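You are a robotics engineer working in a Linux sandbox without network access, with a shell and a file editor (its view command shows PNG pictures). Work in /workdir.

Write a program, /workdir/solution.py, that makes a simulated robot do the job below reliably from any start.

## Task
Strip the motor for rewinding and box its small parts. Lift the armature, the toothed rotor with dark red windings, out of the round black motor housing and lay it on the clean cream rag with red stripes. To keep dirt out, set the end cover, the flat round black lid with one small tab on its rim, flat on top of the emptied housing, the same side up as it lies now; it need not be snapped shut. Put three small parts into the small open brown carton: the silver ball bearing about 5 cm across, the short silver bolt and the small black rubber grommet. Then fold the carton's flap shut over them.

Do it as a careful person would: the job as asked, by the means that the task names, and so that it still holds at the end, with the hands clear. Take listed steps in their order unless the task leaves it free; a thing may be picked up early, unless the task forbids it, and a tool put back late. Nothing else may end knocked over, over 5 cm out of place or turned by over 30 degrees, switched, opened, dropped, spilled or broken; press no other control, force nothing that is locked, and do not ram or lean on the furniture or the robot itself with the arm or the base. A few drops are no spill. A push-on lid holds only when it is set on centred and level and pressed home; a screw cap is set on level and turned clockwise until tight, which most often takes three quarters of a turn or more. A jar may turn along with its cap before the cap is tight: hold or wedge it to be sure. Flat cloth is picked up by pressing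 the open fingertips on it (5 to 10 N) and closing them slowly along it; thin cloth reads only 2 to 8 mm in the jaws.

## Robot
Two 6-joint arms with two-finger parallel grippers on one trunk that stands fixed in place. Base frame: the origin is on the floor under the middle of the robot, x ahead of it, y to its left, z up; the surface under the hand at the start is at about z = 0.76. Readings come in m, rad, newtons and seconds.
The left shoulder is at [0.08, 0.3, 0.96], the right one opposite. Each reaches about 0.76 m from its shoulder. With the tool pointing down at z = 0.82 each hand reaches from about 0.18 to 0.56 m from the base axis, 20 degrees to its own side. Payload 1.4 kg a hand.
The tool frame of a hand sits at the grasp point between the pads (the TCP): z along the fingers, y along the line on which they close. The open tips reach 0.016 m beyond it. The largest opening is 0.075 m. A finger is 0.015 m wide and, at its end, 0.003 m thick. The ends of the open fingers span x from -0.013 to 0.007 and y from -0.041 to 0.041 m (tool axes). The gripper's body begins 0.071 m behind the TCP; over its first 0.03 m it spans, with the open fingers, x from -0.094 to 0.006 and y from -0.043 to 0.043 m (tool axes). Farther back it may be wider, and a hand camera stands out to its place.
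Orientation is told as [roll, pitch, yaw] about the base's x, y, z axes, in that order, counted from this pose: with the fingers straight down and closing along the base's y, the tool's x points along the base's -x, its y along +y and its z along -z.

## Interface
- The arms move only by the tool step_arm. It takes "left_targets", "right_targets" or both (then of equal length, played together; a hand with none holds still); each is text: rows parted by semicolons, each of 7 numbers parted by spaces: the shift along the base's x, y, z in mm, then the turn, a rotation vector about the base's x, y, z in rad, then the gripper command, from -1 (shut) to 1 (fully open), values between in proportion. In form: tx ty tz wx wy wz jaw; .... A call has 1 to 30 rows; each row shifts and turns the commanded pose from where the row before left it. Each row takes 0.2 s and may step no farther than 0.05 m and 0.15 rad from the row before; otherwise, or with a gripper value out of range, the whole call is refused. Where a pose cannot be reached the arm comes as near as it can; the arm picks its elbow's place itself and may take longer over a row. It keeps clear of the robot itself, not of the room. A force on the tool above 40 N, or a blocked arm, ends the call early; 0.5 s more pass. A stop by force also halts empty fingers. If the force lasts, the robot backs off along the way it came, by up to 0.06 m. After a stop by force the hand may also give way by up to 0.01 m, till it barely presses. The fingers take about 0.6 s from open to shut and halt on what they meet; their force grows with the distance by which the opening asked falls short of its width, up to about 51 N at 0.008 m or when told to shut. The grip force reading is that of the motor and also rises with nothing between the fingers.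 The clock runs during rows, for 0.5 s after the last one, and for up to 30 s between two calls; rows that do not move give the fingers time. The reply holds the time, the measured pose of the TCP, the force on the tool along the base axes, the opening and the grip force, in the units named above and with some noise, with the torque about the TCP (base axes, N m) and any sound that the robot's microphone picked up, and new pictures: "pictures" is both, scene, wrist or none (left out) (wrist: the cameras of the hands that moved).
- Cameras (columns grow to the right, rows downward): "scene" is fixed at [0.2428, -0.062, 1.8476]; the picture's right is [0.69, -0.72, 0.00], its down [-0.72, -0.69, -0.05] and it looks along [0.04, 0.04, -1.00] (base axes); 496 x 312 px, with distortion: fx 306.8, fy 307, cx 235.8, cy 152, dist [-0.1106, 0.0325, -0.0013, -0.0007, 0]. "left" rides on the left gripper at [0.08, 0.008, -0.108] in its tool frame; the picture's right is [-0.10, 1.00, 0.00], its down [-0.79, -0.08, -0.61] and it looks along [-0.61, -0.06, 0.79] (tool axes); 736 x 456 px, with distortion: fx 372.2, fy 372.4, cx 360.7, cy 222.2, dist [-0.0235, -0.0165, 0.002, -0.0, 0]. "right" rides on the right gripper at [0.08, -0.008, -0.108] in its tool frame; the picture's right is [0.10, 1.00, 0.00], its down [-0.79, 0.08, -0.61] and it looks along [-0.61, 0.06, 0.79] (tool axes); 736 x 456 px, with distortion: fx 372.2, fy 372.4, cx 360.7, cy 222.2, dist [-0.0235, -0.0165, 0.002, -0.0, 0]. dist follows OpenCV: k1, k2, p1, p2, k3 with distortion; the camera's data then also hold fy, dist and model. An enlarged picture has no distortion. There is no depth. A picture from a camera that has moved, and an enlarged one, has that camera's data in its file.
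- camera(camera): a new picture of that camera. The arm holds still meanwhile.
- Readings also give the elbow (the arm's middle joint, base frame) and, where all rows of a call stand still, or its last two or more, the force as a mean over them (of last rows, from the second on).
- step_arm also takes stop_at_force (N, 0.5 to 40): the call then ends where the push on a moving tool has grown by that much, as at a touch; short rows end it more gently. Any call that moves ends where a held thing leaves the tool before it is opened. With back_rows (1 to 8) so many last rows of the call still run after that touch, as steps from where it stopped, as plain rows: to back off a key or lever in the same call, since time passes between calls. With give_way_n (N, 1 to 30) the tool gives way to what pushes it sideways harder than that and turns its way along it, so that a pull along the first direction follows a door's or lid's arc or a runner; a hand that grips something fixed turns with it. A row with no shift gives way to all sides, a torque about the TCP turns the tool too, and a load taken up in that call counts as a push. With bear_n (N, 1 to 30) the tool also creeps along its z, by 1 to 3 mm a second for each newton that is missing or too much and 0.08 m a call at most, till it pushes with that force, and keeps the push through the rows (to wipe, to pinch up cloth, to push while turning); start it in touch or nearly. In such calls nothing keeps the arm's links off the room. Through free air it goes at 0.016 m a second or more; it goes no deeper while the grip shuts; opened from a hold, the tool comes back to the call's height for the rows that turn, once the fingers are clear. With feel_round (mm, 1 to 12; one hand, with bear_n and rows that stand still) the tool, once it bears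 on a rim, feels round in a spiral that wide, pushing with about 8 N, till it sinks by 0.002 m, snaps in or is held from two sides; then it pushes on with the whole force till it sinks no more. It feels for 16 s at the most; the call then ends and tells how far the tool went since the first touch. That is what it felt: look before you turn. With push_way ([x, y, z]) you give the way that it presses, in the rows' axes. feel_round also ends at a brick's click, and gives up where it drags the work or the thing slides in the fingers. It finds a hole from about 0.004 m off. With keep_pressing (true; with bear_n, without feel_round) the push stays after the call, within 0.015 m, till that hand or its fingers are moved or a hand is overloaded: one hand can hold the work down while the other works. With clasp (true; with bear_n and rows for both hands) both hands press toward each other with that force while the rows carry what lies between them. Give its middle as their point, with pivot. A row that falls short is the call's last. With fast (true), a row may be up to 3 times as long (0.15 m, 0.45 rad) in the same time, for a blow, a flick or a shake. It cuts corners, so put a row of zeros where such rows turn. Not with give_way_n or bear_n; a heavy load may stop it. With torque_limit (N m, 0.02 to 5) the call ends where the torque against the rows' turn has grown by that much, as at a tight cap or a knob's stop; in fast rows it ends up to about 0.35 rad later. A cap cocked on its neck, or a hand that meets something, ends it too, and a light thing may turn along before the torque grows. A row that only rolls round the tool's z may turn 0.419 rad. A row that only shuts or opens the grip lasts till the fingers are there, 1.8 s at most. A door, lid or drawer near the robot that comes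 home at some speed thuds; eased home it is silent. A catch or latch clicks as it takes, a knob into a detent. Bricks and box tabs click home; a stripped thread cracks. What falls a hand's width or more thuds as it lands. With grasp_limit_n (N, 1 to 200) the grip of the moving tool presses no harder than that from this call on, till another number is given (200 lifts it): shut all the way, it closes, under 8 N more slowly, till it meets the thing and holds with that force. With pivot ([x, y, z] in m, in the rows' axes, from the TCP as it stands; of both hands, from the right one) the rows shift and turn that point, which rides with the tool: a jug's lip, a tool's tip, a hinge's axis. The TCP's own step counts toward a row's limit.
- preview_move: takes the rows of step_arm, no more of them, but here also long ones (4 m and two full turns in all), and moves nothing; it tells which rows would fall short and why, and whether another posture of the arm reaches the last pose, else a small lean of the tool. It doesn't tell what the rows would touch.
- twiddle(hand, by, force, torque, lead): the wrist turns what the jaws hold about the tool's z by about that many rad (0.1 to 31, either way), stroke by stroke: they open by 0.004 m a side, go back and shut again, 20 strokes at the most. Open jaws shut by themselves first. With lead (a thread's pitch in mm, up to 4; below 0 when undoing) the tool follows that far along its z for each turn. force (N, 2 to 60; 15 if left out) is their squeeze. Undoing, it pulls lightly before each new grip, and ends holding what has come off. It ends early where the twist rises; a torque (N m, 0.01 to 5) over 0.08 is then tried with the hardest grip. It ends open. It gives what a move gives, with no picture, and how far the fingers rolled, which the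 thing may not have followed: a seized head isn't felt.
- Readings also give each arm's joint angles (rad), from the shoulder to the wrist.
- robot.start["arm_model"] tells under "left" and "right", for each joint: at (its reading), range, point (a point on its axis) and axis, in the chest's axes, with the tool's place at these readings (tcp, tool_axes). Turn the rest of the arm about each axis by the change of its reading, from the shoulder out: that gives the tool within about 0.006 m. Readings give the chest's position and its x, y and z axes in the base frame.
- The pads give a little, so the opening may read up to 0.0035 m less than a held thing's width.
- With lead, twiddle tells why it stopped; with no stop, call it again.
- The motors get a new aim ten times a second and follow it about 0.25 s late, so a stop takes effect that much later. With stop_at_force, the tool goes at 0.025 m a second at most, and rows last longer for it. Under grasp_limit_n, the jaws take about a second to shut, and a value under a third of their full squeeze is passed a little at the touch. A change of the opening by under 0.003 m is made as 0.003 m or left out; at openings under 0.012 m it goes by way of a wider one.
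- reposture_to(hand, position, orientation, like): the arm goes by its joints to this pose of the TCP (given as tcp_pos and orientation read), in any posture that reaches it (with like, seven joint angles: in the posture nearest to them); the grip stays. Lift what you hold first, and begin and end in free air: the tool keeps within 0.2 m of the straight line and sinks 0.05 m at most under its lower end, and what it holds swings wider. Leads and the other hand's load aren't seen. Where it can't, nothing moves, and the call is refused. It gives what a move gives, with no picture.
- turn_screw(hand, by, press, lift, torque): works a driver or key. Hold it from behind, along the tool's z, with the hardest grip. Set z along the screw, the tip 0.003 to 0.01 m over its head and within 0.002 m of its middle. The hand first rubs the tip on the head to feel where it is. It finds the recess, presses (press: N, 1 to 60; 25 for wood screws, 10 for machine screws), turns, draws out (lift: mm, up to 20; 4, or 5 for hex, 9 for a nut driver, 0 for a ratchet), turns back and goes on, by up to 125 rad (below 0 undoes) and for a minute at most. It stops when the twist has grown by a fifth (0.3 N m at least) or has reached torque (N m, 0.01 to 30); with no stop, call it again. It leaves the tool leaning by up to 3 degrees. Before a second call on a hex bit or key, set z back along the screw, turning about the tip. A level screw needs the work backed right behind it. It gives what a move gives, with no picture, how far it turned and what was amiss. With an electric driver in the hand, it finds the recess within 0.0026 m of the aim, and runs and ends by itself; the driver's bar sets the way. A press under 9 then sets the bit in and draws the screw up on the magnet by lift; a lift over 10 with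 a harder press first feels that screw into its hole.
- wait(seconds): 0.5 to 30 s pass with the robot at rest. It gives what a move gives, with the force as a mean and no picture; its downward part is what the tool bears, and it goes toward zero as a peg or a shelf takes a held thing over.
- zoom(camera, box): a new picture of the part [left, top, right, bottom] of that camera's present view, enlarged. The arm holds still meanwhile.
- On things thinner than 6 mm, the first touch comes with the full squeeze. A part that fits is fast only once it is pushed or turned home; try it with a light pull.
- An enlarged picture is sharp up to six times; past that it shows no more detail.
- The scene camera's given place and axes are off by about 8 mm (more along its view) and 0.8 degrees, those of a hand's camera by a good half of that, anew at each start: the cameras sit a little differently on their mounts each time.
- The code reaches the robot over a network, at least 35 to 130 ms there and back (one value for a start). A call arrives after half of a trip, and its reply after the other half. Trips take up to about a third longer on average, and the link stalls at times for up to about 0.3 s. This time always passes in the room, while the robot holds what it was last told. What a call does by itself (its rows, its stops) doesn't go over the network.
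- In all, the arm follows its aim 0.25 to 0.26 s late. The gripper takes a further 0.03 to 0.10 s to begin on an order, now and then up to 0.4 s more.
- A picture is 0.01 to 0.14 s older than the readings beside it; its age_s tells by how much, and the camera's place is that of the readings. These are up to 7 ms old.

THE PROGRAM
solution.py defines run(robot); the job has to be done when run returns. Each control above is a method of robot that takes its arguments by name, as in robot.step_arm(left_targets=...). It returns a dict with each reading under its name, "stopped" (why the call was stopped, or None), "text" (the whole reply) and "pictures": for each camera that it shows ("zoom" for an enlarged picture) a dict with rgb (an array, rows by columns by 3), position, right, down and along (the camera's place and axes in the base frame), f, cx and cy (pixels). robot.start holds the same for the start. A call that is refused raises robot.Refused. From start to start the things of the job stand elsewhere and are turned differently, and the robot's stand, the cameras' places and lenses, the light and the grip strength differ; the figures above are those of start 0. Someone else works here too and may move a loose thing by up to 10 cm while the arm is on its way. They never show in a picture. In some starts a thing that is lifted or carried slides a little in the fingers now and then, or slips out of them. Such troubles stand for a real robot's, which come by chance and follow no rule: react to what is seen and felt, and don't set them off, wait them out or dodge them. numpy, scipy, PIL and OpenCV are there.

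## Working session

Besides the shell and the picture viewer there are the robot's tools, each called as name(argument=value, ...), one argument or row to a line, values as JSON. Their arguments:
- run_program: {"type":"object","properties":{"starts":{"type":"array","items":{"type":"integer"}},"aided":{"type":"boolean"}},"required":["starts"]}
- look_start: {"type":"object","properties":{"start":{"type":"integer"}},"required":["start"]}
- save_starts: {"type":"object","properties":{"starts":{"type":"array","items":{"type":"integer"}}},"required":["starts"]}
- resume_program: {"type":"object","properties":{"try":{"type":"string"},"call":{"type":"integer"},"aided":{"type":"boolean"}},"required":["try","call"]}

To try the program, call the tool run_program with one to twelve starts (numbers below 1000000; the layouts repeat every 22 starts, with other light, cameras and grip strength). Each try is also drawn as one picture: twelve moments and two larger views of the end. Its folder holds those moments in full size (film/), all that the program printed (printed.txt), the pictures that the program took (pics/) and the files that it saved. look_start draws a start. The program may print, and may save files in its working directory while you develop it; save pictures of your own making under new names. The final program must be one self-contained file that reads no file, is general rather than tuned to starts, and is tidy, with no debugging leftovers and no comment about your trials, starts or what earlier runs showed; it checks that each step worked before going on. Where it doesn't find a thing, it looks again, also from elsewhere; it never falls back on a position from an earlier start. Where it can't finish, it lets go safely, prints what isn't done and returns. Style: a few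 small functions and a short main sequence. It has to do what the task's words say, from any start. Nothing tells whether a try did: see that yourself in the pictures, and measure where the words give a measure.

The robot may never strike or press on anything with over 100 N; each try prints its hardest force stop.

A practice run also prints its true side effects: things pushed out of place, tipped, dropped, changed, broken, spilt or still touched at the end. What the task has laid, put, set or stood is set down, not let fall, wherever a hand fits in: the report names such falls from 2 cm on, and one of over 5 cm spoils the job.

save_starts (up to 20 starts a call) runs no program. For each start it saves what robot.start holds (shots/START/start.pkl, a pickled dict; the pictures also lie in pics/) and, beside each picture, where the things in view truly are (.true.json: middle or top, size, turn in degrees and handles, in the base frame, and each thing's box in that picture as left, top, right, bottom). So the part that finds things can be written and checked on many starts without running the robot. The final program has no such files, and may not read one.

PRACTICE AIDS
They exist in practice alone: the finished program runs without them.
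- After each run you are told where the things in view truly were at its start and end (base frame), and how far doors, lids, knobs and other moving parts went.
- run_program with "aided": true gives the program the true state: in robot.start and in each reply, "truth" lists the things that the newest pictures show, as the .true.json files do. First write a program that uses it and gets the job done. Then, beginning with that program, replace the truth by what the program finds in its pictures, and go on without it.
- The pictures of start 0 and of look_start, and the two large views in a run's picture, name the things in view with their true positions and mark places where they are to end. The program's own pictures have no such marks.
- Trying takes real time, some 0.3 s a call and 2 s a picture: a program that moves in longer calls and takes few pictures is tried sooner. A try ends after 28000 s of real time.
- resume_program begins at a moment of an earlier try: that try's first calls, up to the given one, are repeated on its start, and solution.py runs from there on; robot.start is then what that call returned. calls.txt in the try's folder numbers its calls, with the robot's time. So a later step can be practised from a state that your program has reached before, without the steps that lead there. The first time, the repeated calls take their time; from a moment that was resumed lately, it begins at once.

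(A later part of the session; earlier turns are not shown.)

run_program(
  starts=[0,1],
  aided=true,
)

```text
start 0: the program ran to its end; ended at 477 s after 344 calls; force stops 0; side effects: none; picture: runs/024_start0/film.png
truly, at the start (base frame, m): motor armature middle [0.43, 0.23, 0.797], turned -90.0 degrees; clean cream rag middle [0.373, 0.438, 0.761], its own corners [[0.266, 0.535, 0.761], [0.275, 0.338, 0.761], [0.473, 0.345, 0.762], [0.465, 0.542, 0.761]], 100% lying open; motor end cover middle [0.471, 0.05, 0.774], turned -90.0 degrees; motor housing middle [0.43, 0.224, 0.783], turned -90.0 degrees; old bearing middle [0.323, 0.235, 0.767], turned 167.0 degrees; small open carton middle [0.336, -0.17, 0.817], turned 10.0 degrees; rubber grommet middle [0.238, 0.114, 0.771], turned -132.0 degrees; short bolt middle [0.324, 0.165, 0.764], turned -77.0 degrees; carton flap middle [0.325, -0.104, 0.881], turned to 11.7 degrees (shut 180.0, open 0.0); air-con compressor middle [0.622, 0.345, 0.833], turned -90.0 degrees; small pry bar middle [0.675, 0.291, 0.767], turned 4.0 degrees; grey screwdriver middle [0.648, 0.061, 0.776], turned -13.0 degrees; extension bar middle [0.648, 0.101, 0.768], turned -22.0 degrees; small spanner middle [0.71, 0.238, 0.765], turned -30.0 degrees; small hex key middle [0.715, 0.215, 0.766], turned -92.0 degrees; medium hex key middle [0.679, 0.151, 0.766], turned -160.0 degrees
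truly, at the end (base frame, m): motor armature middle [0.367, 0.436, 0.793], turned -90.0 degrees; clean cream rag middle [0.373, 0.438, 0.761], its own corners [[0.266, 0.535, 0.761], [0.275, 0.338, 0.761], [0.473, 0.345, 0.762], [0.465, 0.542, 0.761]], 100% lying open; motor end cover middle [0.436, 0.225, 0.82], turned -120.0 degrees; motor housing middle [0.429, 0.225, 0.783], turned -90.0 degrees; old bearing middle [0.317, -0.161, 0.771], turned 70.0 degrees; small open carton middle [0.335, -0.163, 0.817], turned 7.0 degrees; rubber grommet middle [0.238, 0.114, 0.771], turned -132.0 degrees; carton flap middle [0.327, -0.097, 0.881], turned to 11.8 degrees (shut 180.0, open 0.0); vice jaw middle [0.38, -0.718, 0.83], slid to -0.0 (shut 0.0, open 0.08); vice screw bar middle [0.38, -0.793, 0.806], turned to -0.0 degrees (shut 0.0, open 200.0); six-hundred-millimetre wiper pack middle [0.049, 1.002, 1.07], turned 0.0 degrees; six-hundred-millimetre wiper pack middle [0.131, 1.006, 1.07], turned 0.0 degrees; six-hundred-millimetre wiper pack middle [0.213, 1.002, 1.07], turned 0.0 degrees; six-hundred-millimetre wiper pack middle [-0.033, 1.006, 1.07], turned 0.0 degrees
truly, parts that move: carton flap turns from 180 (shut) to 0 (open) degrees: 11.7 at the start, 11.7 to 11.8 on the way, 11.8 at the end; vice jaw slides from 0 (shut) to 80 (open) mm: -0 at the start, -0 to -0 on the way, -0 at the end; vice screw bar turns from 0 (shut) to 200 (open) degrees: -0 at the start, -0 to -0 on the way, -0 at the end; compressor shaft turns from 0 (shut) to 360 (open) degrees: -0 at the start, -0 to -0 on the way, -0 at the end; compressor pulley seat turns from 0 (shut) to 360 (open) degrees: 0 at the start, 0 to 0 on the way, 0 at the end
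.
[239  334] way right cost 0.24 slope 0.35 detail None joints [ 1.05  1.06  1.03  0.78  0.22 -0.66]
[239  334] PICK bolt
[243  351]    right bolt near ['0.51 (-4,6) 90']
[246  354]    right bolt near ['0.40 (-1,-7) 100']
Trying again: the bolt is not where it was.
[262  366] way right cost 0.19 slope 0.20 detail None joints [ 1.08  1.19  0.76  1.01  0.09 -0.49]
[262  366] PICK bolt
[266  382]    right bolt near ['0.54 (0,3) -70']
[269  385]    right bolt near ['0.42 (9,4) -80', '0.12 (-17,5) -10']
Trying again: the bolt is not where it was.
[285  397] way right cost 0.76 slope 0.35 detail None joints [ 1.05  1.    1.13  0.7   0.17 -0.49]
[285  397] PICK bolt
[289  413]    right bolt near ['0.55 (-5,7) -140']
Trying again: the bolt has been turned.
[305  424] way right cost 0.60 slope 0.20 detail None joints [ 1.08  1.19  0.76  1.02  0.09 -0.49]
[305  424] PICK bolt
[309  439]    right bolt near ['0.53 (-3,6) -140']
Trying again: the bolt has been turned.
[325  450] way right cost 0.69 slope 0.20 detail None joints [ 1.08  1.19  0.76  1.01  0.09 -0.49]
[325  450] PICK bolt
[329  466]    right bolt near ['0.54 (-3,7) -150', '0.33 (3,-7) 10']
Trying again: the bolt has been turned.
Not done: put the bolt into the carton; put the grommet into the carton; fold the flap shut.
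cpu 93

start 1: the program ran to its end; ended at 738 s after 593 calls; force stops 0; side effects: none; picture: runs/024_start1/film.png
truly, at the start (base frame, m): motor armature middle [0.48, 0.18, 0.797], turned -90.0 degrees; clean cream rag middle [0.423, 0.388, 0.761], its own corners [[0.316, 0.485, 0.761], [0.325, 0.288, 0.761], [0.523, 0.295, 0.762], [0.515, 0.492, 0.761]], 100% lying open; motor end cover middle [0.521, 0.0, 0.774], turned -90.0 degrees; motor housing middle [0.48, 0.174, 0.783], turned -90.0 degrees; old bearing middle [0.321, 0.185, 0.767], turned -121.0 degrees; small open carton middle [0.324, -0.103, 0.817], turned 101.0 degrees; rubber grommet middle [0.395, 0.009, 0.771], turned -77.0 degrees; short bolt middle [0.394, 0.071, 0.764], turned 155.0 degrees; carton flap middle [0.258, -0.116, 0.881], turned to 11.7 degrees (shut 180.0, open 0.0); compressor shaft middle [0.654, 0.297, 0.904], turned to -0.0 degrees (shut 0.0, open 360.0); air-con compressor middle [0.672, 0.295, 0.833], turned -90.0 degrees; small pry bar middle [0.725, 0.241, 0.767], turned 4.0 degrees; small spanner middle [0.76, 0.188, 0.765], turned -30.0 degrees; grey screwdriver middle [0.698, 0.011, 0.776], turned -13.0 degrees; small hex key middle [0.765, 0.165, 0.766], turned -92.0 degrees; extension bar middle [0.698, 0.051, 0.768], turned -22.0 degrees
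truly, at the end (base frame, m): motor armature middle [0.418, 0.388, 0.793], turned -60.0 degrees; clean cream rag middle [0.423, 0.388, 0.761], its own corners [[0.316, 0.485, 0.761], [0.325, 0.288, 0.761], [0.523, 0.295, 0.762], [0.515, 0.492, 0.761]], 100% lying open; motor end cover middle [0.485, 0.189, 0.82], turned -60.0 degrees; motor housing middle [0.473, 0.175, 0.783], turned -90.0 degrees; old bearing middle [0.325, -0.128, 0.771], turned -119.0 degrees; small open carton middle [0.324, -0.103, 0.817], turned 101.0 degrees; rubber grommet middle [0.315, -0.137, 0.791], turned -13.0 degrees; carton flap middle [0.258, -0.116, 0.881], turned to 11.7 degrees (shut 180.0, open 0.0); vice jaw middle [0.43, -0.768, 0.83], slid to -0.0 (shut 0.0, open 0.08); six-hundred-millimetre wiper pack middle [0.263, 0.952, 1.07], turned 0.0 degrees; vice screw bar middle [0.43, -0.843, 0.806], turned to -0.0 degrees (shut 0.0, open 200.0)
truly, parts that move: carton flap turns from 180 (shut) to 0 (open) degrees: 11.7 at the start, 11.7 to 11.7 on the way, 11.7 at the end; compressor shaft turns from 0 (shut) to 360 (open) degrees: -0 at the start, -0 to -0 on the way, -0 at the end; vice jaw slides from 0 (shut) to 80 (open) mm: -0 at the start, -0 to -0 on the way, -0 at the end; compressor pulley seat turns from 0 (shut) to 360 (open) degrees: 0 at the start, 0 to 0 on the way, 0 at the end; vice screw bar turns from 0 (shut) to 200 (open) degrees: -0 at the start, -0 to -0 on the way, -0 at the end
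 would meet the robot's body; short by 0.004 m and 0.017 rad)
Trying again: the right arm stopped: out of reach.
[539  674] fold 12.000000000000002 0.7284174141720082
[540  674] way right cost 3.18 slope 1.15 detail -0.021 joints [-0.06  0.16  2.76 -0.07  1.13  0.33]
[541  690]    ! right hand out of reach, approached as far as the arm can: row 17 (row 17: the arm would meet the robot's body; short by 0.017 m and 0.07 rad)
Trying again: the right arm stopped: out of reach.
[557  694] fold 12.000000000000002 0.7283885625923047
[558  694] way right cost 2.89 slope 1.15 detail -0.021 joints [-0.06  0.16  2.76 -0.07  1.13  0.33]
[559  711]    ! right hand out of reach, approached as far as the arm can: row 17 (row 17: the arm would meet the robot's body; short by 0.016 m and 0.07 rad)
Trying again: the right arm stopped: out of reach.
[575  715] fold 12.000000000000002 0.729041802591628
[576  715] way right cost 3.07 slope 1.15 detail -0.021 joints [-0.06  0.16  2.76 -0.07  1.13  0.33]
[577  732]    ! right hand out of reach, approached as far as the arm can: row 17 (row 17: the arm would meet the robot's body; short by 0.018 m and 0.07 rad)
Trying again: the right arm stopped: out of reach.
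[593  736] fold 12.000000000000002 0.7287181620985969
Not done: fold the flap shut.
cpu 184
```

```bash
cd /workdir; cut -c1-170 runs/024_start0/printed.txt | head -62
```

```text
[ 62   89]    scene carton all ['0.72 (318,-175) 8', '0.40 (602,202) 3']
[ 62   89]    scene rag all ['0.60 (362,431) 0']
[ 62   89]    scene armature all ['0.67 (420,223) 0', '0.31 (609,7) 0']
[ 62   89]    scene cover all ['0.84 (445,41) -1', '0.38 (423,232) -99']
[ 62   89]    scene housing all ['0.78 (419,223) 0', '0.68 (440,39) 0']
[ 62   89]    scene bearing all ['0.85 (312,230) 0', '0.29 (622,223) 0']
[ 62   89]    scene grommet all ['0.84 (224,109) 0', '0.56 (556,68) 0']
[ 62   89]    scene bolt all ['0.65 (311,160) 90', '0.41 (208,119) -100']
[ 62   89] == STEP 0 lay the armature on the rag
[ 63   89] way left cost 0.15 slope 0.00 detail 0.0 joints [-0.1   0.57  1.74  0.83  0.   -1.15]
[ 63   89] PICK armature
[ 66  126]    left armature near ['0.57 (2,1) 0']
[ 69  129]    left armature near ['0.51 (0,0) 0']
[ 72  133] jaws 0 -> 0.0277 51.1 miss [-0.4 -0.1  0.2] [0. 0. 0.]
[ 79  142]    ~ armature [430, 230, 797, -90.0, 0, 0] -> [367, 436, 866, -90.0, 0, None]
[ 84  147]    ~ armature [367, 436, 866, -90.0, 0, None] -> [367, 436, 794, -90.0, 0, None]
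[ 85  149] jaws 0.05 -> 0.0496 0.0 miss [1.4 0.8 2.3] [ 0.2 -0.2 -0.1]
[100  156] == STEP 1 set the cover on the housing
[101  156] way left cost 0.86 slope 0.35 detail -0.524 joints [-0.54  0.99  1.15  0.7   0.17 -0.49]
[101  156] PICK cover
[104  170]    left cover near ['0.66 (2,1) -1']
[108  177] jaws 0 -> 0.0197 51.1 miss [ 0.8 -0.3 -0.3] [ 0.1 -0.1 -0. ]
[115  185]    ~ cover [471, 50, 774, -90.0, 0, 0] -> [437, 225, 847, -120.0, 0, None]
[119  188]    ~ cover [437, 225, 847, -120.0, 0, None] -> [437, 225, 823, -120.0, 2, None]
[120  190] jaws 0.042 -> 0.0418 0.1 miss [-0.4 -0.8  4.6] [ 0.1  0.4 -0. ]
[124  198]    ~ cover [437, 225, 823, -120.0, 2, None] -> [436, 225, 820, -120.0, 0, None]
[134  198] == STEP 2 put the bearing into the carton
[135  198] way right cost 0.37 slope 0.55 detail None joints [ 1.1   1.1   0.97  0.61  0.32 -0.57]
[135  198] PICK bearing
[139  215]    right bearing near ['0.81 (-5,4) 0']
[142  218]    right bearing near ['0.58 (-1,3) 0']
[145  222] jaws 0 -> 0.0179 51.2 miss [ 2.8 -1.6  0.7] [-0.2 -0.1 -0.3]
[146  222]    ~ bearing [323, 235, 767, 167.0, 0, 0] -> [321, 238, 768, 169.0, 0, None]
[149  226] way right cost 0.90 slope 0.22 detail None joints [0.38 0.1  1.89 1.01 0.17 0.23]
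[151  231]    ~ bearing [321, 238, 768, 169.0, 0, None] -> [330, -164, 925, 81.0, 25, None]
[151  231]    right carton near ['0.64 (-1,8) 8']
[152  231] way right cost 0.90 slope 0.22 detail None joints [0.4  0.1  1.89 1.   0.17 0.26]
[159  242]    ~ bearing [330, -164, 925, 81.0, 25, None] -> [320, -165, 817, 80.0, 24, None]
[160  244] jaws 0.0237 -> 0.0235 0.1 miss [-1.3 -0.3 -2.2] [0.1 0.3 0.1]
[166  250] jaws 0 -> 0.0 34.6 miss [0.3 0.1 1.2] [-0. -0. -0.]
[168  254]    ~ bearing [320, -165, 817, 80.0, 24, None] -> [317, -161, 771, 70.0, 0, None]
[168  254]    ~ carton [336, -170, 817, 10.0, 0, 0] -> [335, -163, 817, 7.0, 0, None]
[168  254]    ~ flap [325, -104, 881, None, 0, 11.7] -> [327, -97, 881, None, None, 11.8]
[178  254] == STEP 3 put the bolt into the carton
[179  254] way right cost 0.13 slope 0.35 detail None joints [ 1.05  1.    1.13  0.7   0.17 -0.49]
[179  254] PICK bolt
[183  270]    right bolt near ['0.57 (-7,8) -140']
Trying again: the bolt has been turned.
[199  281] way right cost 0.24 slope 0.35 detail None joints [ 1.05  1.    1.14  0.7   0.17 -0.49]
[199  281] PICK bolt
[203  297]    right bolt near ['0.57 (-6,7) -140']
Trying again: the bolt has been turned.
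[219  308] way right cost 0.47 slope 0.20 detail None joints [ 1.08  1.19  0.76  1.02  0.09 -0.49]
[219  308] PICK bolt
[223  324]    right bolt near ['0.54 (-3,6) -140']
Trying again: the bolt has been turned.
[239  334] way right cost 0.24 slope 0.35 detail None joints [ 1.05  1.06  1.03  0.78  0.22 -0.66]
[239  334] PICK bolt
[243  351]    right bolt near ['0.51 (-4,6) 90']
[246  354]    right bolt near ['0.40 (-1,-7) 100']
Trying again: the bolt is not where it was.
[262  366] way right cost 0.19 slope 0.20 detail None joints [ 1.08  1.19  0.76  1.01  0.09 -0.49]
```

```bash
cd /workdir; cut -c1-170 runs/024_start1/printed.txt | head -110 | tail -102
```

```text
[ 67   93] == STEP 0 lay the armature on the rag
[ 68   93] way left cost 0.29 slope 0.00 detail 0.524 joints [-0.39  0.71  1.5   0.93  0.    1.71]
[ 68   93] PICK armature
[ 71  132]    left armature near ['0.55 (-2,-2) 0']
[ 74  136]    left armature near ['0.53 (0,0) 0']
[ 77  140] jaws 0 -> 0.0277 57.6 miss [ 1.2 -0.8 -0.3] [ 0.  -0.1  0.1]
[ 84  149]    ~ armature [480, 180, 797, -90.0, 0, 0] -> [416, 387, 867, -60.0, 1, None]
[ 84  149]    ~ housing [480, 174, 783, -90.0, 0, 0] -> [473, 175, 783, -90.0, 0, None]
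[ 88  153]    ~ armature [416, 387, 867, -60.0, 1, None] -> [418, 389, 794, -60.0, 1, None]
[ 89  155] jaws 0.05 -> 0.0498 0.1 miss [2.8 3.5 3.9] [ 1.2 -0.3  0.3]
[108  166] == STEP 1 set the cover on the housing
[109  166] way left cost 0.68 slope 0.60 detail 0.0 joints [-0.6   1.13  0.93  0.56  0.32 -0.51]
[109  166] PICK cover
[112  182]    left cover near []
Trying again: the cover is not where it was.
[131  192] way left cost 0.74 slope 0.60 detail 0.0 joints [-0.6   1.13  0.93  0.56  0.32 -0.51]
[131  192] PICK cover
[134  207]    left cover near []
Trying again: the cover is not where it was.
[153  217] way left cost 0.98 slope 0.60 detail 0.0 joints [-0.6   1.13  0.93  0.56  0.32 -0.51]
[153  217] PICK cover
[156  233]    left cover near []
Trying again: the cover is not where it was.
[175  243] way left cost 0.80 slope 0.60 detail 0.524 joints [-0.6   1.13  0.93  0.56  0.32 -0.51]
[175  243] PICK cover
[178  259]    left cover near ['0.50 (-1,-1) 0']
[182  266] jaws 0 -> 0.0198 57.9 miss [-0.5  0.4  0.1] [ 0.2  0.4 -0.2]
[191  277]    ~ cover [521, 0, 774, -91.0, 0, 0] -> [484, 190, 843, -60.0, 0, None]
[195  281]    ~ cover [484, 190, 843, -60.0, 0, None] -> [485, 189, 821, -60.0, 0, None]
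[196  282] jaws 0.042 -> 0.0414 0.0 miss [ 2.3 -1.8  1.4] [-0.1 -0.4 -0.1]
[214  291] == STEP 2 put the bearing into the carton
[215  291] way right cost 0.16 slope 0.40 detail None joints [ 1.04  1.09  0.98  0.7   0.14 -0.33]
[215  291] PICK bearing
[218  307]    right bearing near ['0.91 (0,0) 0']
[221  311]    right bearing near ['0.85 (-3,2) 0']
[225  316] jaws 0 -> 0.016 58.2 miss [0.8 2.1 2.9] [ 0.5 -0.2 -0.2]
[226  316]    ~ bearing [321, 185, 767, -121.0, 0, 0] -> [324, 189, 768, -124.0, 0, None]
[229  320] way right cost 0.80 slope 0.28 detail None joints [ 0.7   0.09  1.92  0.86  0.07 -1.03]
[231  324]    ~ bearing [324, 189, 768, -124.0, 0, None] -> [326, -99, 923, -107.0, 14, None]
[231  324]    right carton near ['0.47 (2,-5) 99']
[232  324] way right cost 0.80 slope 0.28 detail None joints [ 0.68  0.08  1.93  0.85  0.07 -1.02]
[243  339]    ~ bearing [326, -99, 923, -107.0, 14, None] -> [328, -124, 806, -108.0, 15, None]
[244  340] jaws 0.0216 -> 0.0217 0.1 miss [-0.4 -1.2 -1.2] [-0. -0. -0.]
[250  347] jaws 0 -> 0.0 44.3 miss [-1.  -1.1 -0. ] [ 0.2  0.  -0.2]
[255  358]    ~ bearing [328, -124, 806, -108.0, 15, None] -> [325, -128, 771, -119.0, 0, None]
[269  358] == STEP 3 put the bolt into the carton
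[270  358] way right cost 0.01 slope 0.00 detail None joints [0.76 1.17 0.83 1.15 0.   1.11]
[270  358] PICK bolt
[273  374]    right bolt near ['0.67 (0,2) 160']
[276  377]    right bolt near ['0.45 (1,0) -10']
Trying again: the bolt is not where it was.
[295  387] way right cost 0.07 slope 0.00 detail None joints [0.76 1.17 0.83 1.15 0.   1.11]
[295  387] PICK bolt
[298  402]    right bolt near ['0.68 (0,2) 160']
[301  406]    right bolt near ['0.44 (0,0) 150']
Trying again: the bolt is not where it was.
[320  416] way right cost 0.04 slope 0.20 detail None joints [ 0.82  1.04  1.05  0.97 -0.18  1.17]
[320  416] PICK bolt
[323  432]    right bolt near ['0.56 (3,-1) -20']
[326  435]    right bolt near ['0.61 (0,0) -20']
[330  440] jaws 0 -> 0.0091 58.1 miss [ 1.5 -1.7 -0.5] [ 0.1 -0.2  0.3]
[334  445] way right cost 0.92 slope 0.30 detail None joints [ 0.61  0.16  1.88  0.98  0.27 -1.14]
[336  451]    ~ bolt [394, 71, 764, 157.0, 8, 0] -> [325, -109, 930, -82.0, 13, None]
[336  451]    right carton near ['0.49 (0,-3) 99']
[337  451] way right cost 0.87 slope 0.20 detail None joints [ 0.65  0.19  1.84  1.02  0.18 -1.08]
[344  463]    ~ bolt [325, -109, 930, -82.0, 13, None] -> [327, -127, 802, -83.0, 8, None]
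[345  464] jaws 0.0151 -> 0.0152 0.0 miss [-1.9 -1.6 -2.2] [-0.   0.1  0. ]
[351  471] jaws 0 -> 0.0 41.4 miss [ 0.6 -1.2  3. ] [0.2 0.1 0.3]
[356  482]    ~ bolt [327, -127, 802, -83.0, 8, None] -> [326, -128, 768, -97.0, 120, None]
[370  482] == STEP 4 put the grommet into the carton
[371  482] way right cost 0.00 slope 0.00 detail None joints [0.69 0.99 1.14 1.01 0.   0.69]
[371  482] PICK grommet
[374  497]    right grommet near ['0.76 (0,0) 0']
[377  500]    ~ grommet [395, 9, 771, -77.0, 0, 0] -> [471, 13, 771, -73.0, 0, None]
[377  500]    right grommet near ['0.30 (-19,-7) 0']
Trying again: the grommet is not where it was.
[395  510]    scene grommet near []
[395  510]    scene grommet all ['0.80 (461,10) 0', '0.54 (610,26) 0']
[396  510] way right cost 0.06 slope 0.20 detail None joints [ 0.67  1.1   0.89  1.05  0.18 -1.07]
[396  510] PICK grommet
[400  528]    right grommet near ['0.82 (0,0) 0']
[403  531]    right grommet near ['0.82 (0,0) 0']
[407  537] jaws 0 -> 0.0224 17.3 miss [ 0.7 -0.9 -0.9] [ 0.   0.  -0.1]
[411  541] way right cost 0.94 slope 0.00 detail None joints [ 0.77  0.29  1.69  1.16  0.   -0.99]
[413  544]    ~ grommet [471, 13, 771, -71.0, 0, 0] -> [326, -98, 928, -70.0, 11, None]
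[413  544]    right carton near ['0.50 (0,0) 99']
[414  544] way right cost 0.99 slope 0.10 detail None joints [ 0.72  0.24  1.75  1.1   0.08 -1.01]
[423  557]    ~ grommet [326, -98, 928, -70.0, 11, None] -> [327, -122, 817, -71.0, 6, None]
[424  559] jaws 0.0284 -> 0.0285 0.1 miss [-0.5 -1.7 -0.1] [-0.2  0.3 -0.1]
[430  567] jaws 0 -> 0.0 25.1 miss [-0.6 -1.7  4.1] [ 0.2 -0.1  0.1]
[435  578]    ~ grommet [327, -122, 817, -71.0, 6, None] -> [315, -137, 791, -13.0, 90, None]
[449  578] == STEP 5 fold the flap shut
[450  578] way right cost 2.88 slope 1.15 detail -0.021 joints [-0.06  0.16  2.76 -0.07  1.13  0.33]
[451  588]    ! right hand out of reach, approached as far as the arm can: row 17 (row 17: the arm would meet the robot's body; short by 0.015 m and 0.052 rad)
Trying again: the right arm stopped: out of reach.
[467  593] fold 12.000000000000002 0.7301638536617592
[468  593] way right cost 3.08 slope 1.15 detail -0.021 joints [-0.06  0.16  2.76 -0.07  1.13  0.33]
[469  608]    ! right hand out of reach, approached as far as the arm can: row 16 (row 16: the arm would meet the robot's body; short by 0.007 m and 0.017 rad)
Trying again: the right arm stopped: out of reach.
[485  613] fold 12.000000000000002 0.7288917452240767
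[486  613] way right cost 2.89 slope 1.15 detail -0.021 joints [-0.06  0.16  2.76 -0.07  1.13  0.33]
[487  629]    ! right hand out of reach, approached as far as the arm can: row 17 (row 17: the arm would meet the robot's body; short by 0.016 m and 0.052 rad)
```

```bash
cd /workdir && wc -l src/*.py dev/*.py && cat src/a_geometry.py
```

```text
   230 src/a_geometry.py
   135 src/b_calibration.py
   226 src/c_arms.py
   225 src/d_finding.py
   155 src/e_planning.py
   308 src/f_job.py
    34 dev/ba.py
    50 dev/ba2.py
    48 dev/dbg.py
    30 dev/e1.py
    21 dev/e10.py
    17 dev/e11.py
     6 dev/e12.py
    38 dev/e2.py
    43 dev/e3.py
    14 dev/e4.py
    29 dev/e5.py
    27 dev/e6.py
    13 dev/e7.py
     0 dev/e7b.py
    40 dev/e8.py
    16 dev/e9.py
    31 dev/fit.py
    22 dev/fr.py
    31 dev/kin.py
    33 dev/lib0.py
    88 dev/log.py
    12 dev/mont.py
    41 dev/off.py
    54 dev/plan.py
    13 dev/plot.py
    40 dev/tc.py
    15 dev/tf.py
    24 dev/tips.py
     8 dev/truth.py
  2117 total
"""Strip the motor and box its small parts."""
import heapq
from collections import namedtuple
from itertools import product

import cv2
import numpy as np
from scipy.optimize import least_squares
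from scipy.spatial import cKDTree
from scipy.spatial.transform import Rotation

TABLE = 0.76
UP = np.array([0.0, 0.0, 1.0])
SIDES = {"left": 1, "right": -1}


class Trouble(Exception):
    """A step did not work out."""


# ---------------------------------------------------------------- geometry

def turn(vector):
    return cv2.Rodrigues(np.asarray(vector, float))[0]


def turn_between(a, b):
    return Rotation.from_matrix(b[:3, :3] @ a[:3, :3].T).as_rotvec()


def frame(rotation=np.eye(3), position=(0, 0, 0)):
    pose = np.eye(4)
    pose[:3, :3], pose[:3, 3] = rotation, position
    return pose


def apply(pose, points):
    return np.asarray(points) @ pose[:3, :3].T + pose[:3, 3]


def shifted(pose, shift):
    return frame(pose[:3, :3], pose[:3, 3] + shift)


def at_height(pose, z):
    return shifted(pose, UP * (z - pose[2, 3]))


def back(pose, distance):
    return shifted(pose, -distance * pose[:3, 2])


def between(a, b, share):
    return frame(turn(share * turn_between(a, b)) @ a[:3, :3], a[:3, 3] + share * (b[:3, 3] - a[:3, 3]))


def apart(a, b):
    """Distance between two poses; a turn counts as the arc of a finger's length."""
    return max(np.linalg.norm(a[:3, 3] - b[:3, 3]), np.linalg.norm(turn_between(a, b)) / 12)


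def heading(angle):
    return np.array([np.cos(angle), np.sin(angle), 0.0])


def turns(step, span=360, about=0.0):
    return about + np.radians(np.arange(-span / 2, span / 2, step))


def attitude(yaw, tilt=0.0, bank=0.0):
    """Fingers down, camera opposite to yaw; tilt swings the tips toward yaw, bank to its left."""
    return turn([0, 0, yaw]) @ turn([0, -tilt, 0]) @ turn([bank, 0, 0]) @ np.diag([-1.0, 1, -1])


# Joints: swivel, shoulder, elbow, wrist pitch, wrist yaw, roll.
UPPER, FORE, FORE_BEND, WRIST, OUTSET = 0.264, 0.2522, 0.2396, 0.074, 0.02
WRIST_TO_TCP = np.array([0.044, 0.0, 0.1665])
JOINT_LOW = np.array([-2.4, -1.3, 0.55, -1.4, -1.4, -1.98])
JOINT_HIGH = np.array([2.4, 1.95, 2.85, 1.43, 1.4, 1.98])


def arm_base(side):
    return np.array([0.06, 0.3 * SIDES[side], 0.96])


def tool_pose(side, joints):
    swivel, shoulder, elbow, pitch, yaw, roll = joints
    angles = np.array([shoulder, shoulder + elbow - FORE_BEND, shoulder + elbow + pitch])
    links = np.array([UPPER, FORE, WRIST])
    plane = turn([0, 0, swivel])
    wrist = arm_base(side) + plane @ [OUTSET + links @ np.sin(angles), 0, links @ np.cos(angles)]
    rotation = plane @ turn([0, angles[2], 0]) @ turn([-yaw, 0, 0]) @ turn([0, 0, roll])
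    return frame(rotation, wrist + rotation @ WRIST_TO_TCP)


def joints_for(side, pose, margin=-np.inf):
    """Joint angles for a tool pose, or for a pose near it that keeps this margin to the joints' limits."""
    low, high = JOINT_LOW + margin, JOINT_HIGH - margin
    wrist = pose[:3, 3] - pose[:3, :3] @ WRIST_TO_TCP - arm_base(side)
    swivel = np.arctan2(wrist[1], wrist[0])
    local = turn([0, 0, -swivel]) @ pose[:3, :3]
    total = np.arctan2(local[0, 2], local[2, 2]) % (2 * np.pi)
    out = np.hypot(*wrist[:2]) - OUTSET - WRIST * np.sin(total)
    rise = wrist[2] - WRIST * np.cos(total)
    bend = np.arccos(np.clip((out ** 2 + rise ** 2 - UPPER ** 2 - FORE ** 2) / (2 * UPPER * FORE), -1, 1))
    bend = np.clip(bend + FORE_BEND, low[2], high[2]) - FORE_BEND
    shoulder = np.arctan2(out, rise) - np.arctan2(FORE * np.sin(bend), UPPER + FORE * np.cos(bend))
    elbow = bend + FORE_BEND
    across = np.array([np.cos(total), 0, -np.sin(total)]) @ local
    return np.clip([swivel, shoulder, elbow, total - shoulder - elbow,
                    np.arcsin(np.clip(local[1, 2], -1, 1)), np.arctan2(-across[1], across[0])], low, high)


def in_reach(side, pose, margin=0.05):
    return tool_pose(side, joints_for(side, pose, margin))


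def lattice(*spans, step=4):
    """Points that fill a box; spans and step are in millimetres."""
    axes = [np.linspace(low, high, round((high - low) / step) + 1) for low, high in spans]
    return np.stack(np.meshgrid(*axes), -1).reshape(-1, 3) / 1000


def column(radius, low, high, x=0, step=4):
    points = lattice((-radius, radius), (-radius, radius), (low, high), step=step)
    return points[np.hypot(*points[:, :2].T) < (radius + step / 4) / 1000] + [x / 1000, 0, 0]


def finger_points(opening, side):
    """A finger is a fin that grows broader and thicker from its tip to the hand's body."""
    points = []
    for depth in np.arange(0, 75, 5):
        breadth, thickness = np.interp(depth, [0, 49, 58, 67], [11, 59, 72, 101]), np.interp(depth, [0, 30, 74], [3, 7, 25])
        y = side * (500 * opening + thickness)
        points.append(lattice((7 - breadth, 7), (y, y), (16 - depth, 16 - depth), step=6))
        points.append(lattice((7, 7), (side * 500 * opening,) * 2, (16 - depth, 16 - depth)))
    return np.concatenate(points)


def hand_points(opening):
    """Points of the fingers, body, wrist and camera, in the tool frame."""
    camera = apply(frame(turn([0, -0.66, 0]), [0.08, 0, -0.108]), lattice((-24, 24), (-32, 32), (-26, 0), step=13))
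    return np.concatenate([finger_points(opening, -1), finger_points(opening, 1), camera,
                           lattice((-94, 6), (-43, 43), (-101, -71), step=15), column(35, -200, -110, -44, 18)])


def gravity_levers(joints):
    """Rough share of its greatest gravity load that each joint bears."""
    _, shoulder, elbow, pitch, yaw, _ = joints
    total = shoulder + elbow + pitch
    hand = np.sin(total) * np.cos(yaw)
    fore = 0.75 * np.sin(shoulder + elbow - FORE_BEND) + 0.25 * hand
    return np.array([0, 0.6 * np.sin(shoulder) + 0.5 * fore, fore, hand, np.sin(yaw), 0])


# ---------------------------------------------------------------- pictures

class View:
    """A picture with the pose of its camera."""

    def __init__(self, picture):
        self.rgb = picture["rgb"]
        axes = np.column_stack([picture["right"], picture["down"], picture["along"]])
        self.given = frame(Rotation.from_matrix(axes).as_matrix(), picture["position"])
        self.pose = self.given
        self.lens = np.array([[picture["f"], 0, picture["cx"]],
                              [0, picture.get("fy", picture["f"]), picture["cy"]], [0, 0, 1]])
        self.dist = np.array(picture.get("dist", np.zeros(5)), float)
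        self.free = np.ones(self.rgb.shape[:2], np.uint8)

    def project(self, points):
        local = (np.asarray(points) - self.pose[:3, 3]) @ self.pose[:3, :3]
        depth = np.maximum(local[..., 2], 1e-4)
        x, y = local[..., 0] / depth, local[..., 1] / depth
        k1, k2, p1, p2, _ = self.dist
        r2 = np.minimum(x * x + y * y, 2.0)
        scale = 1 + k1 * r2 + k2 * r2 * r2
        u = x * scale + 2 * p1 * x * y * (r2 < 2) + p2 * (r2 + 2 * x * x) * (r2 < 2)
        v = y * scale + 2 * p2 * x * y * (r2 < 2) + p1 * (r2 + 2 * y * y) * (r2 < 2)
        return np.stack([u, v], -1) * np.diag(self.lens)[:2] + self.lens[:2, 2]

    def rays(self, pixels):
        """Unit rays in the camera's own axes."""
        flat = cv2.undistortPoints(np.asarray(pixels, float).reshape(-1, 1, 2), self.lens, self.dist)[:, 0]
        rays = np.column_stack([flat, np.ones(len(flat))])
        return rays / np.linalg.norm(rays, axis=1, keepdims=True)

    def sample(self, points):
        """Colours at a 2-D array of points, and each one's weight (0 where it is not in sight)."""
        u, v = np.moveaxis(self.project(points).clip(-9, 9999).astype(np.float32), -1, 0)
        rows, columns = self.free.shape
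        inset = np.minimum(np.minimum(u, columns - 1 - u), np.minimum(v, rows - 1 - v)).clip(0)
        colours = cv2.remap(self.rgb.astype(np.float32), u, v, cv2.INTER_LINEAR)
        return colours, inset * cv2.remap(self.free, u, v, cv2.INTER_NEAREST)


class Mosaic:
    """Enlarged parts of the scene camera's view, read like one picture."""

    def __init__(self, views, wood):
        self.views, self.pose, self.wood = views, views[0].pose, wood

    def sample(self, points):
        colours, weights = np.zeros(points.shape, np.float32), np.zeros(points.shape[:2], np.float32)
        for view in self.views:
            colour, weight = view.sample(points)
            colours += colour * weight[..., None]
            weights += weight
        return colours / np.maximum(weights, 1e-6)[..., None], weights


def grid(centre, half, z, step):
    """Level lattice of points; rows run along x and columns along y."""
    half = np.broadcast_to(half, 2)
    x, y = (centre[i] + step * np.arange(-round(half[i] / step), round(half[i] / step) + 1) for i in (0, 1))
    return np.stack(np.broadcast_arrays(x[:, None], y[None], z), -1)


def blur(image, sigma):
    return cv2.GaussianBlur(image.astype(np.float32), (0, 0), sigma)


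def peak(scores):
    """Best score and its place, to a fraction of a cell (None at the border)."""
    i, j = np.unravel_index(scores.argmax(), scores.shape)
    if not (0 < i < scores.shape[0] - 1 and 0 < j < scores.shape[1] - 1):
        return scores[i, j], None
    lines = scores[i - 1:i + 2, j], scores[i, j - 1:j + 2]
    return scores[i, j], np.array([i, j]) + [0.5 * (a - c) / min(a - 2 * b + c, -1e-9) for a, b, c in lines]
```

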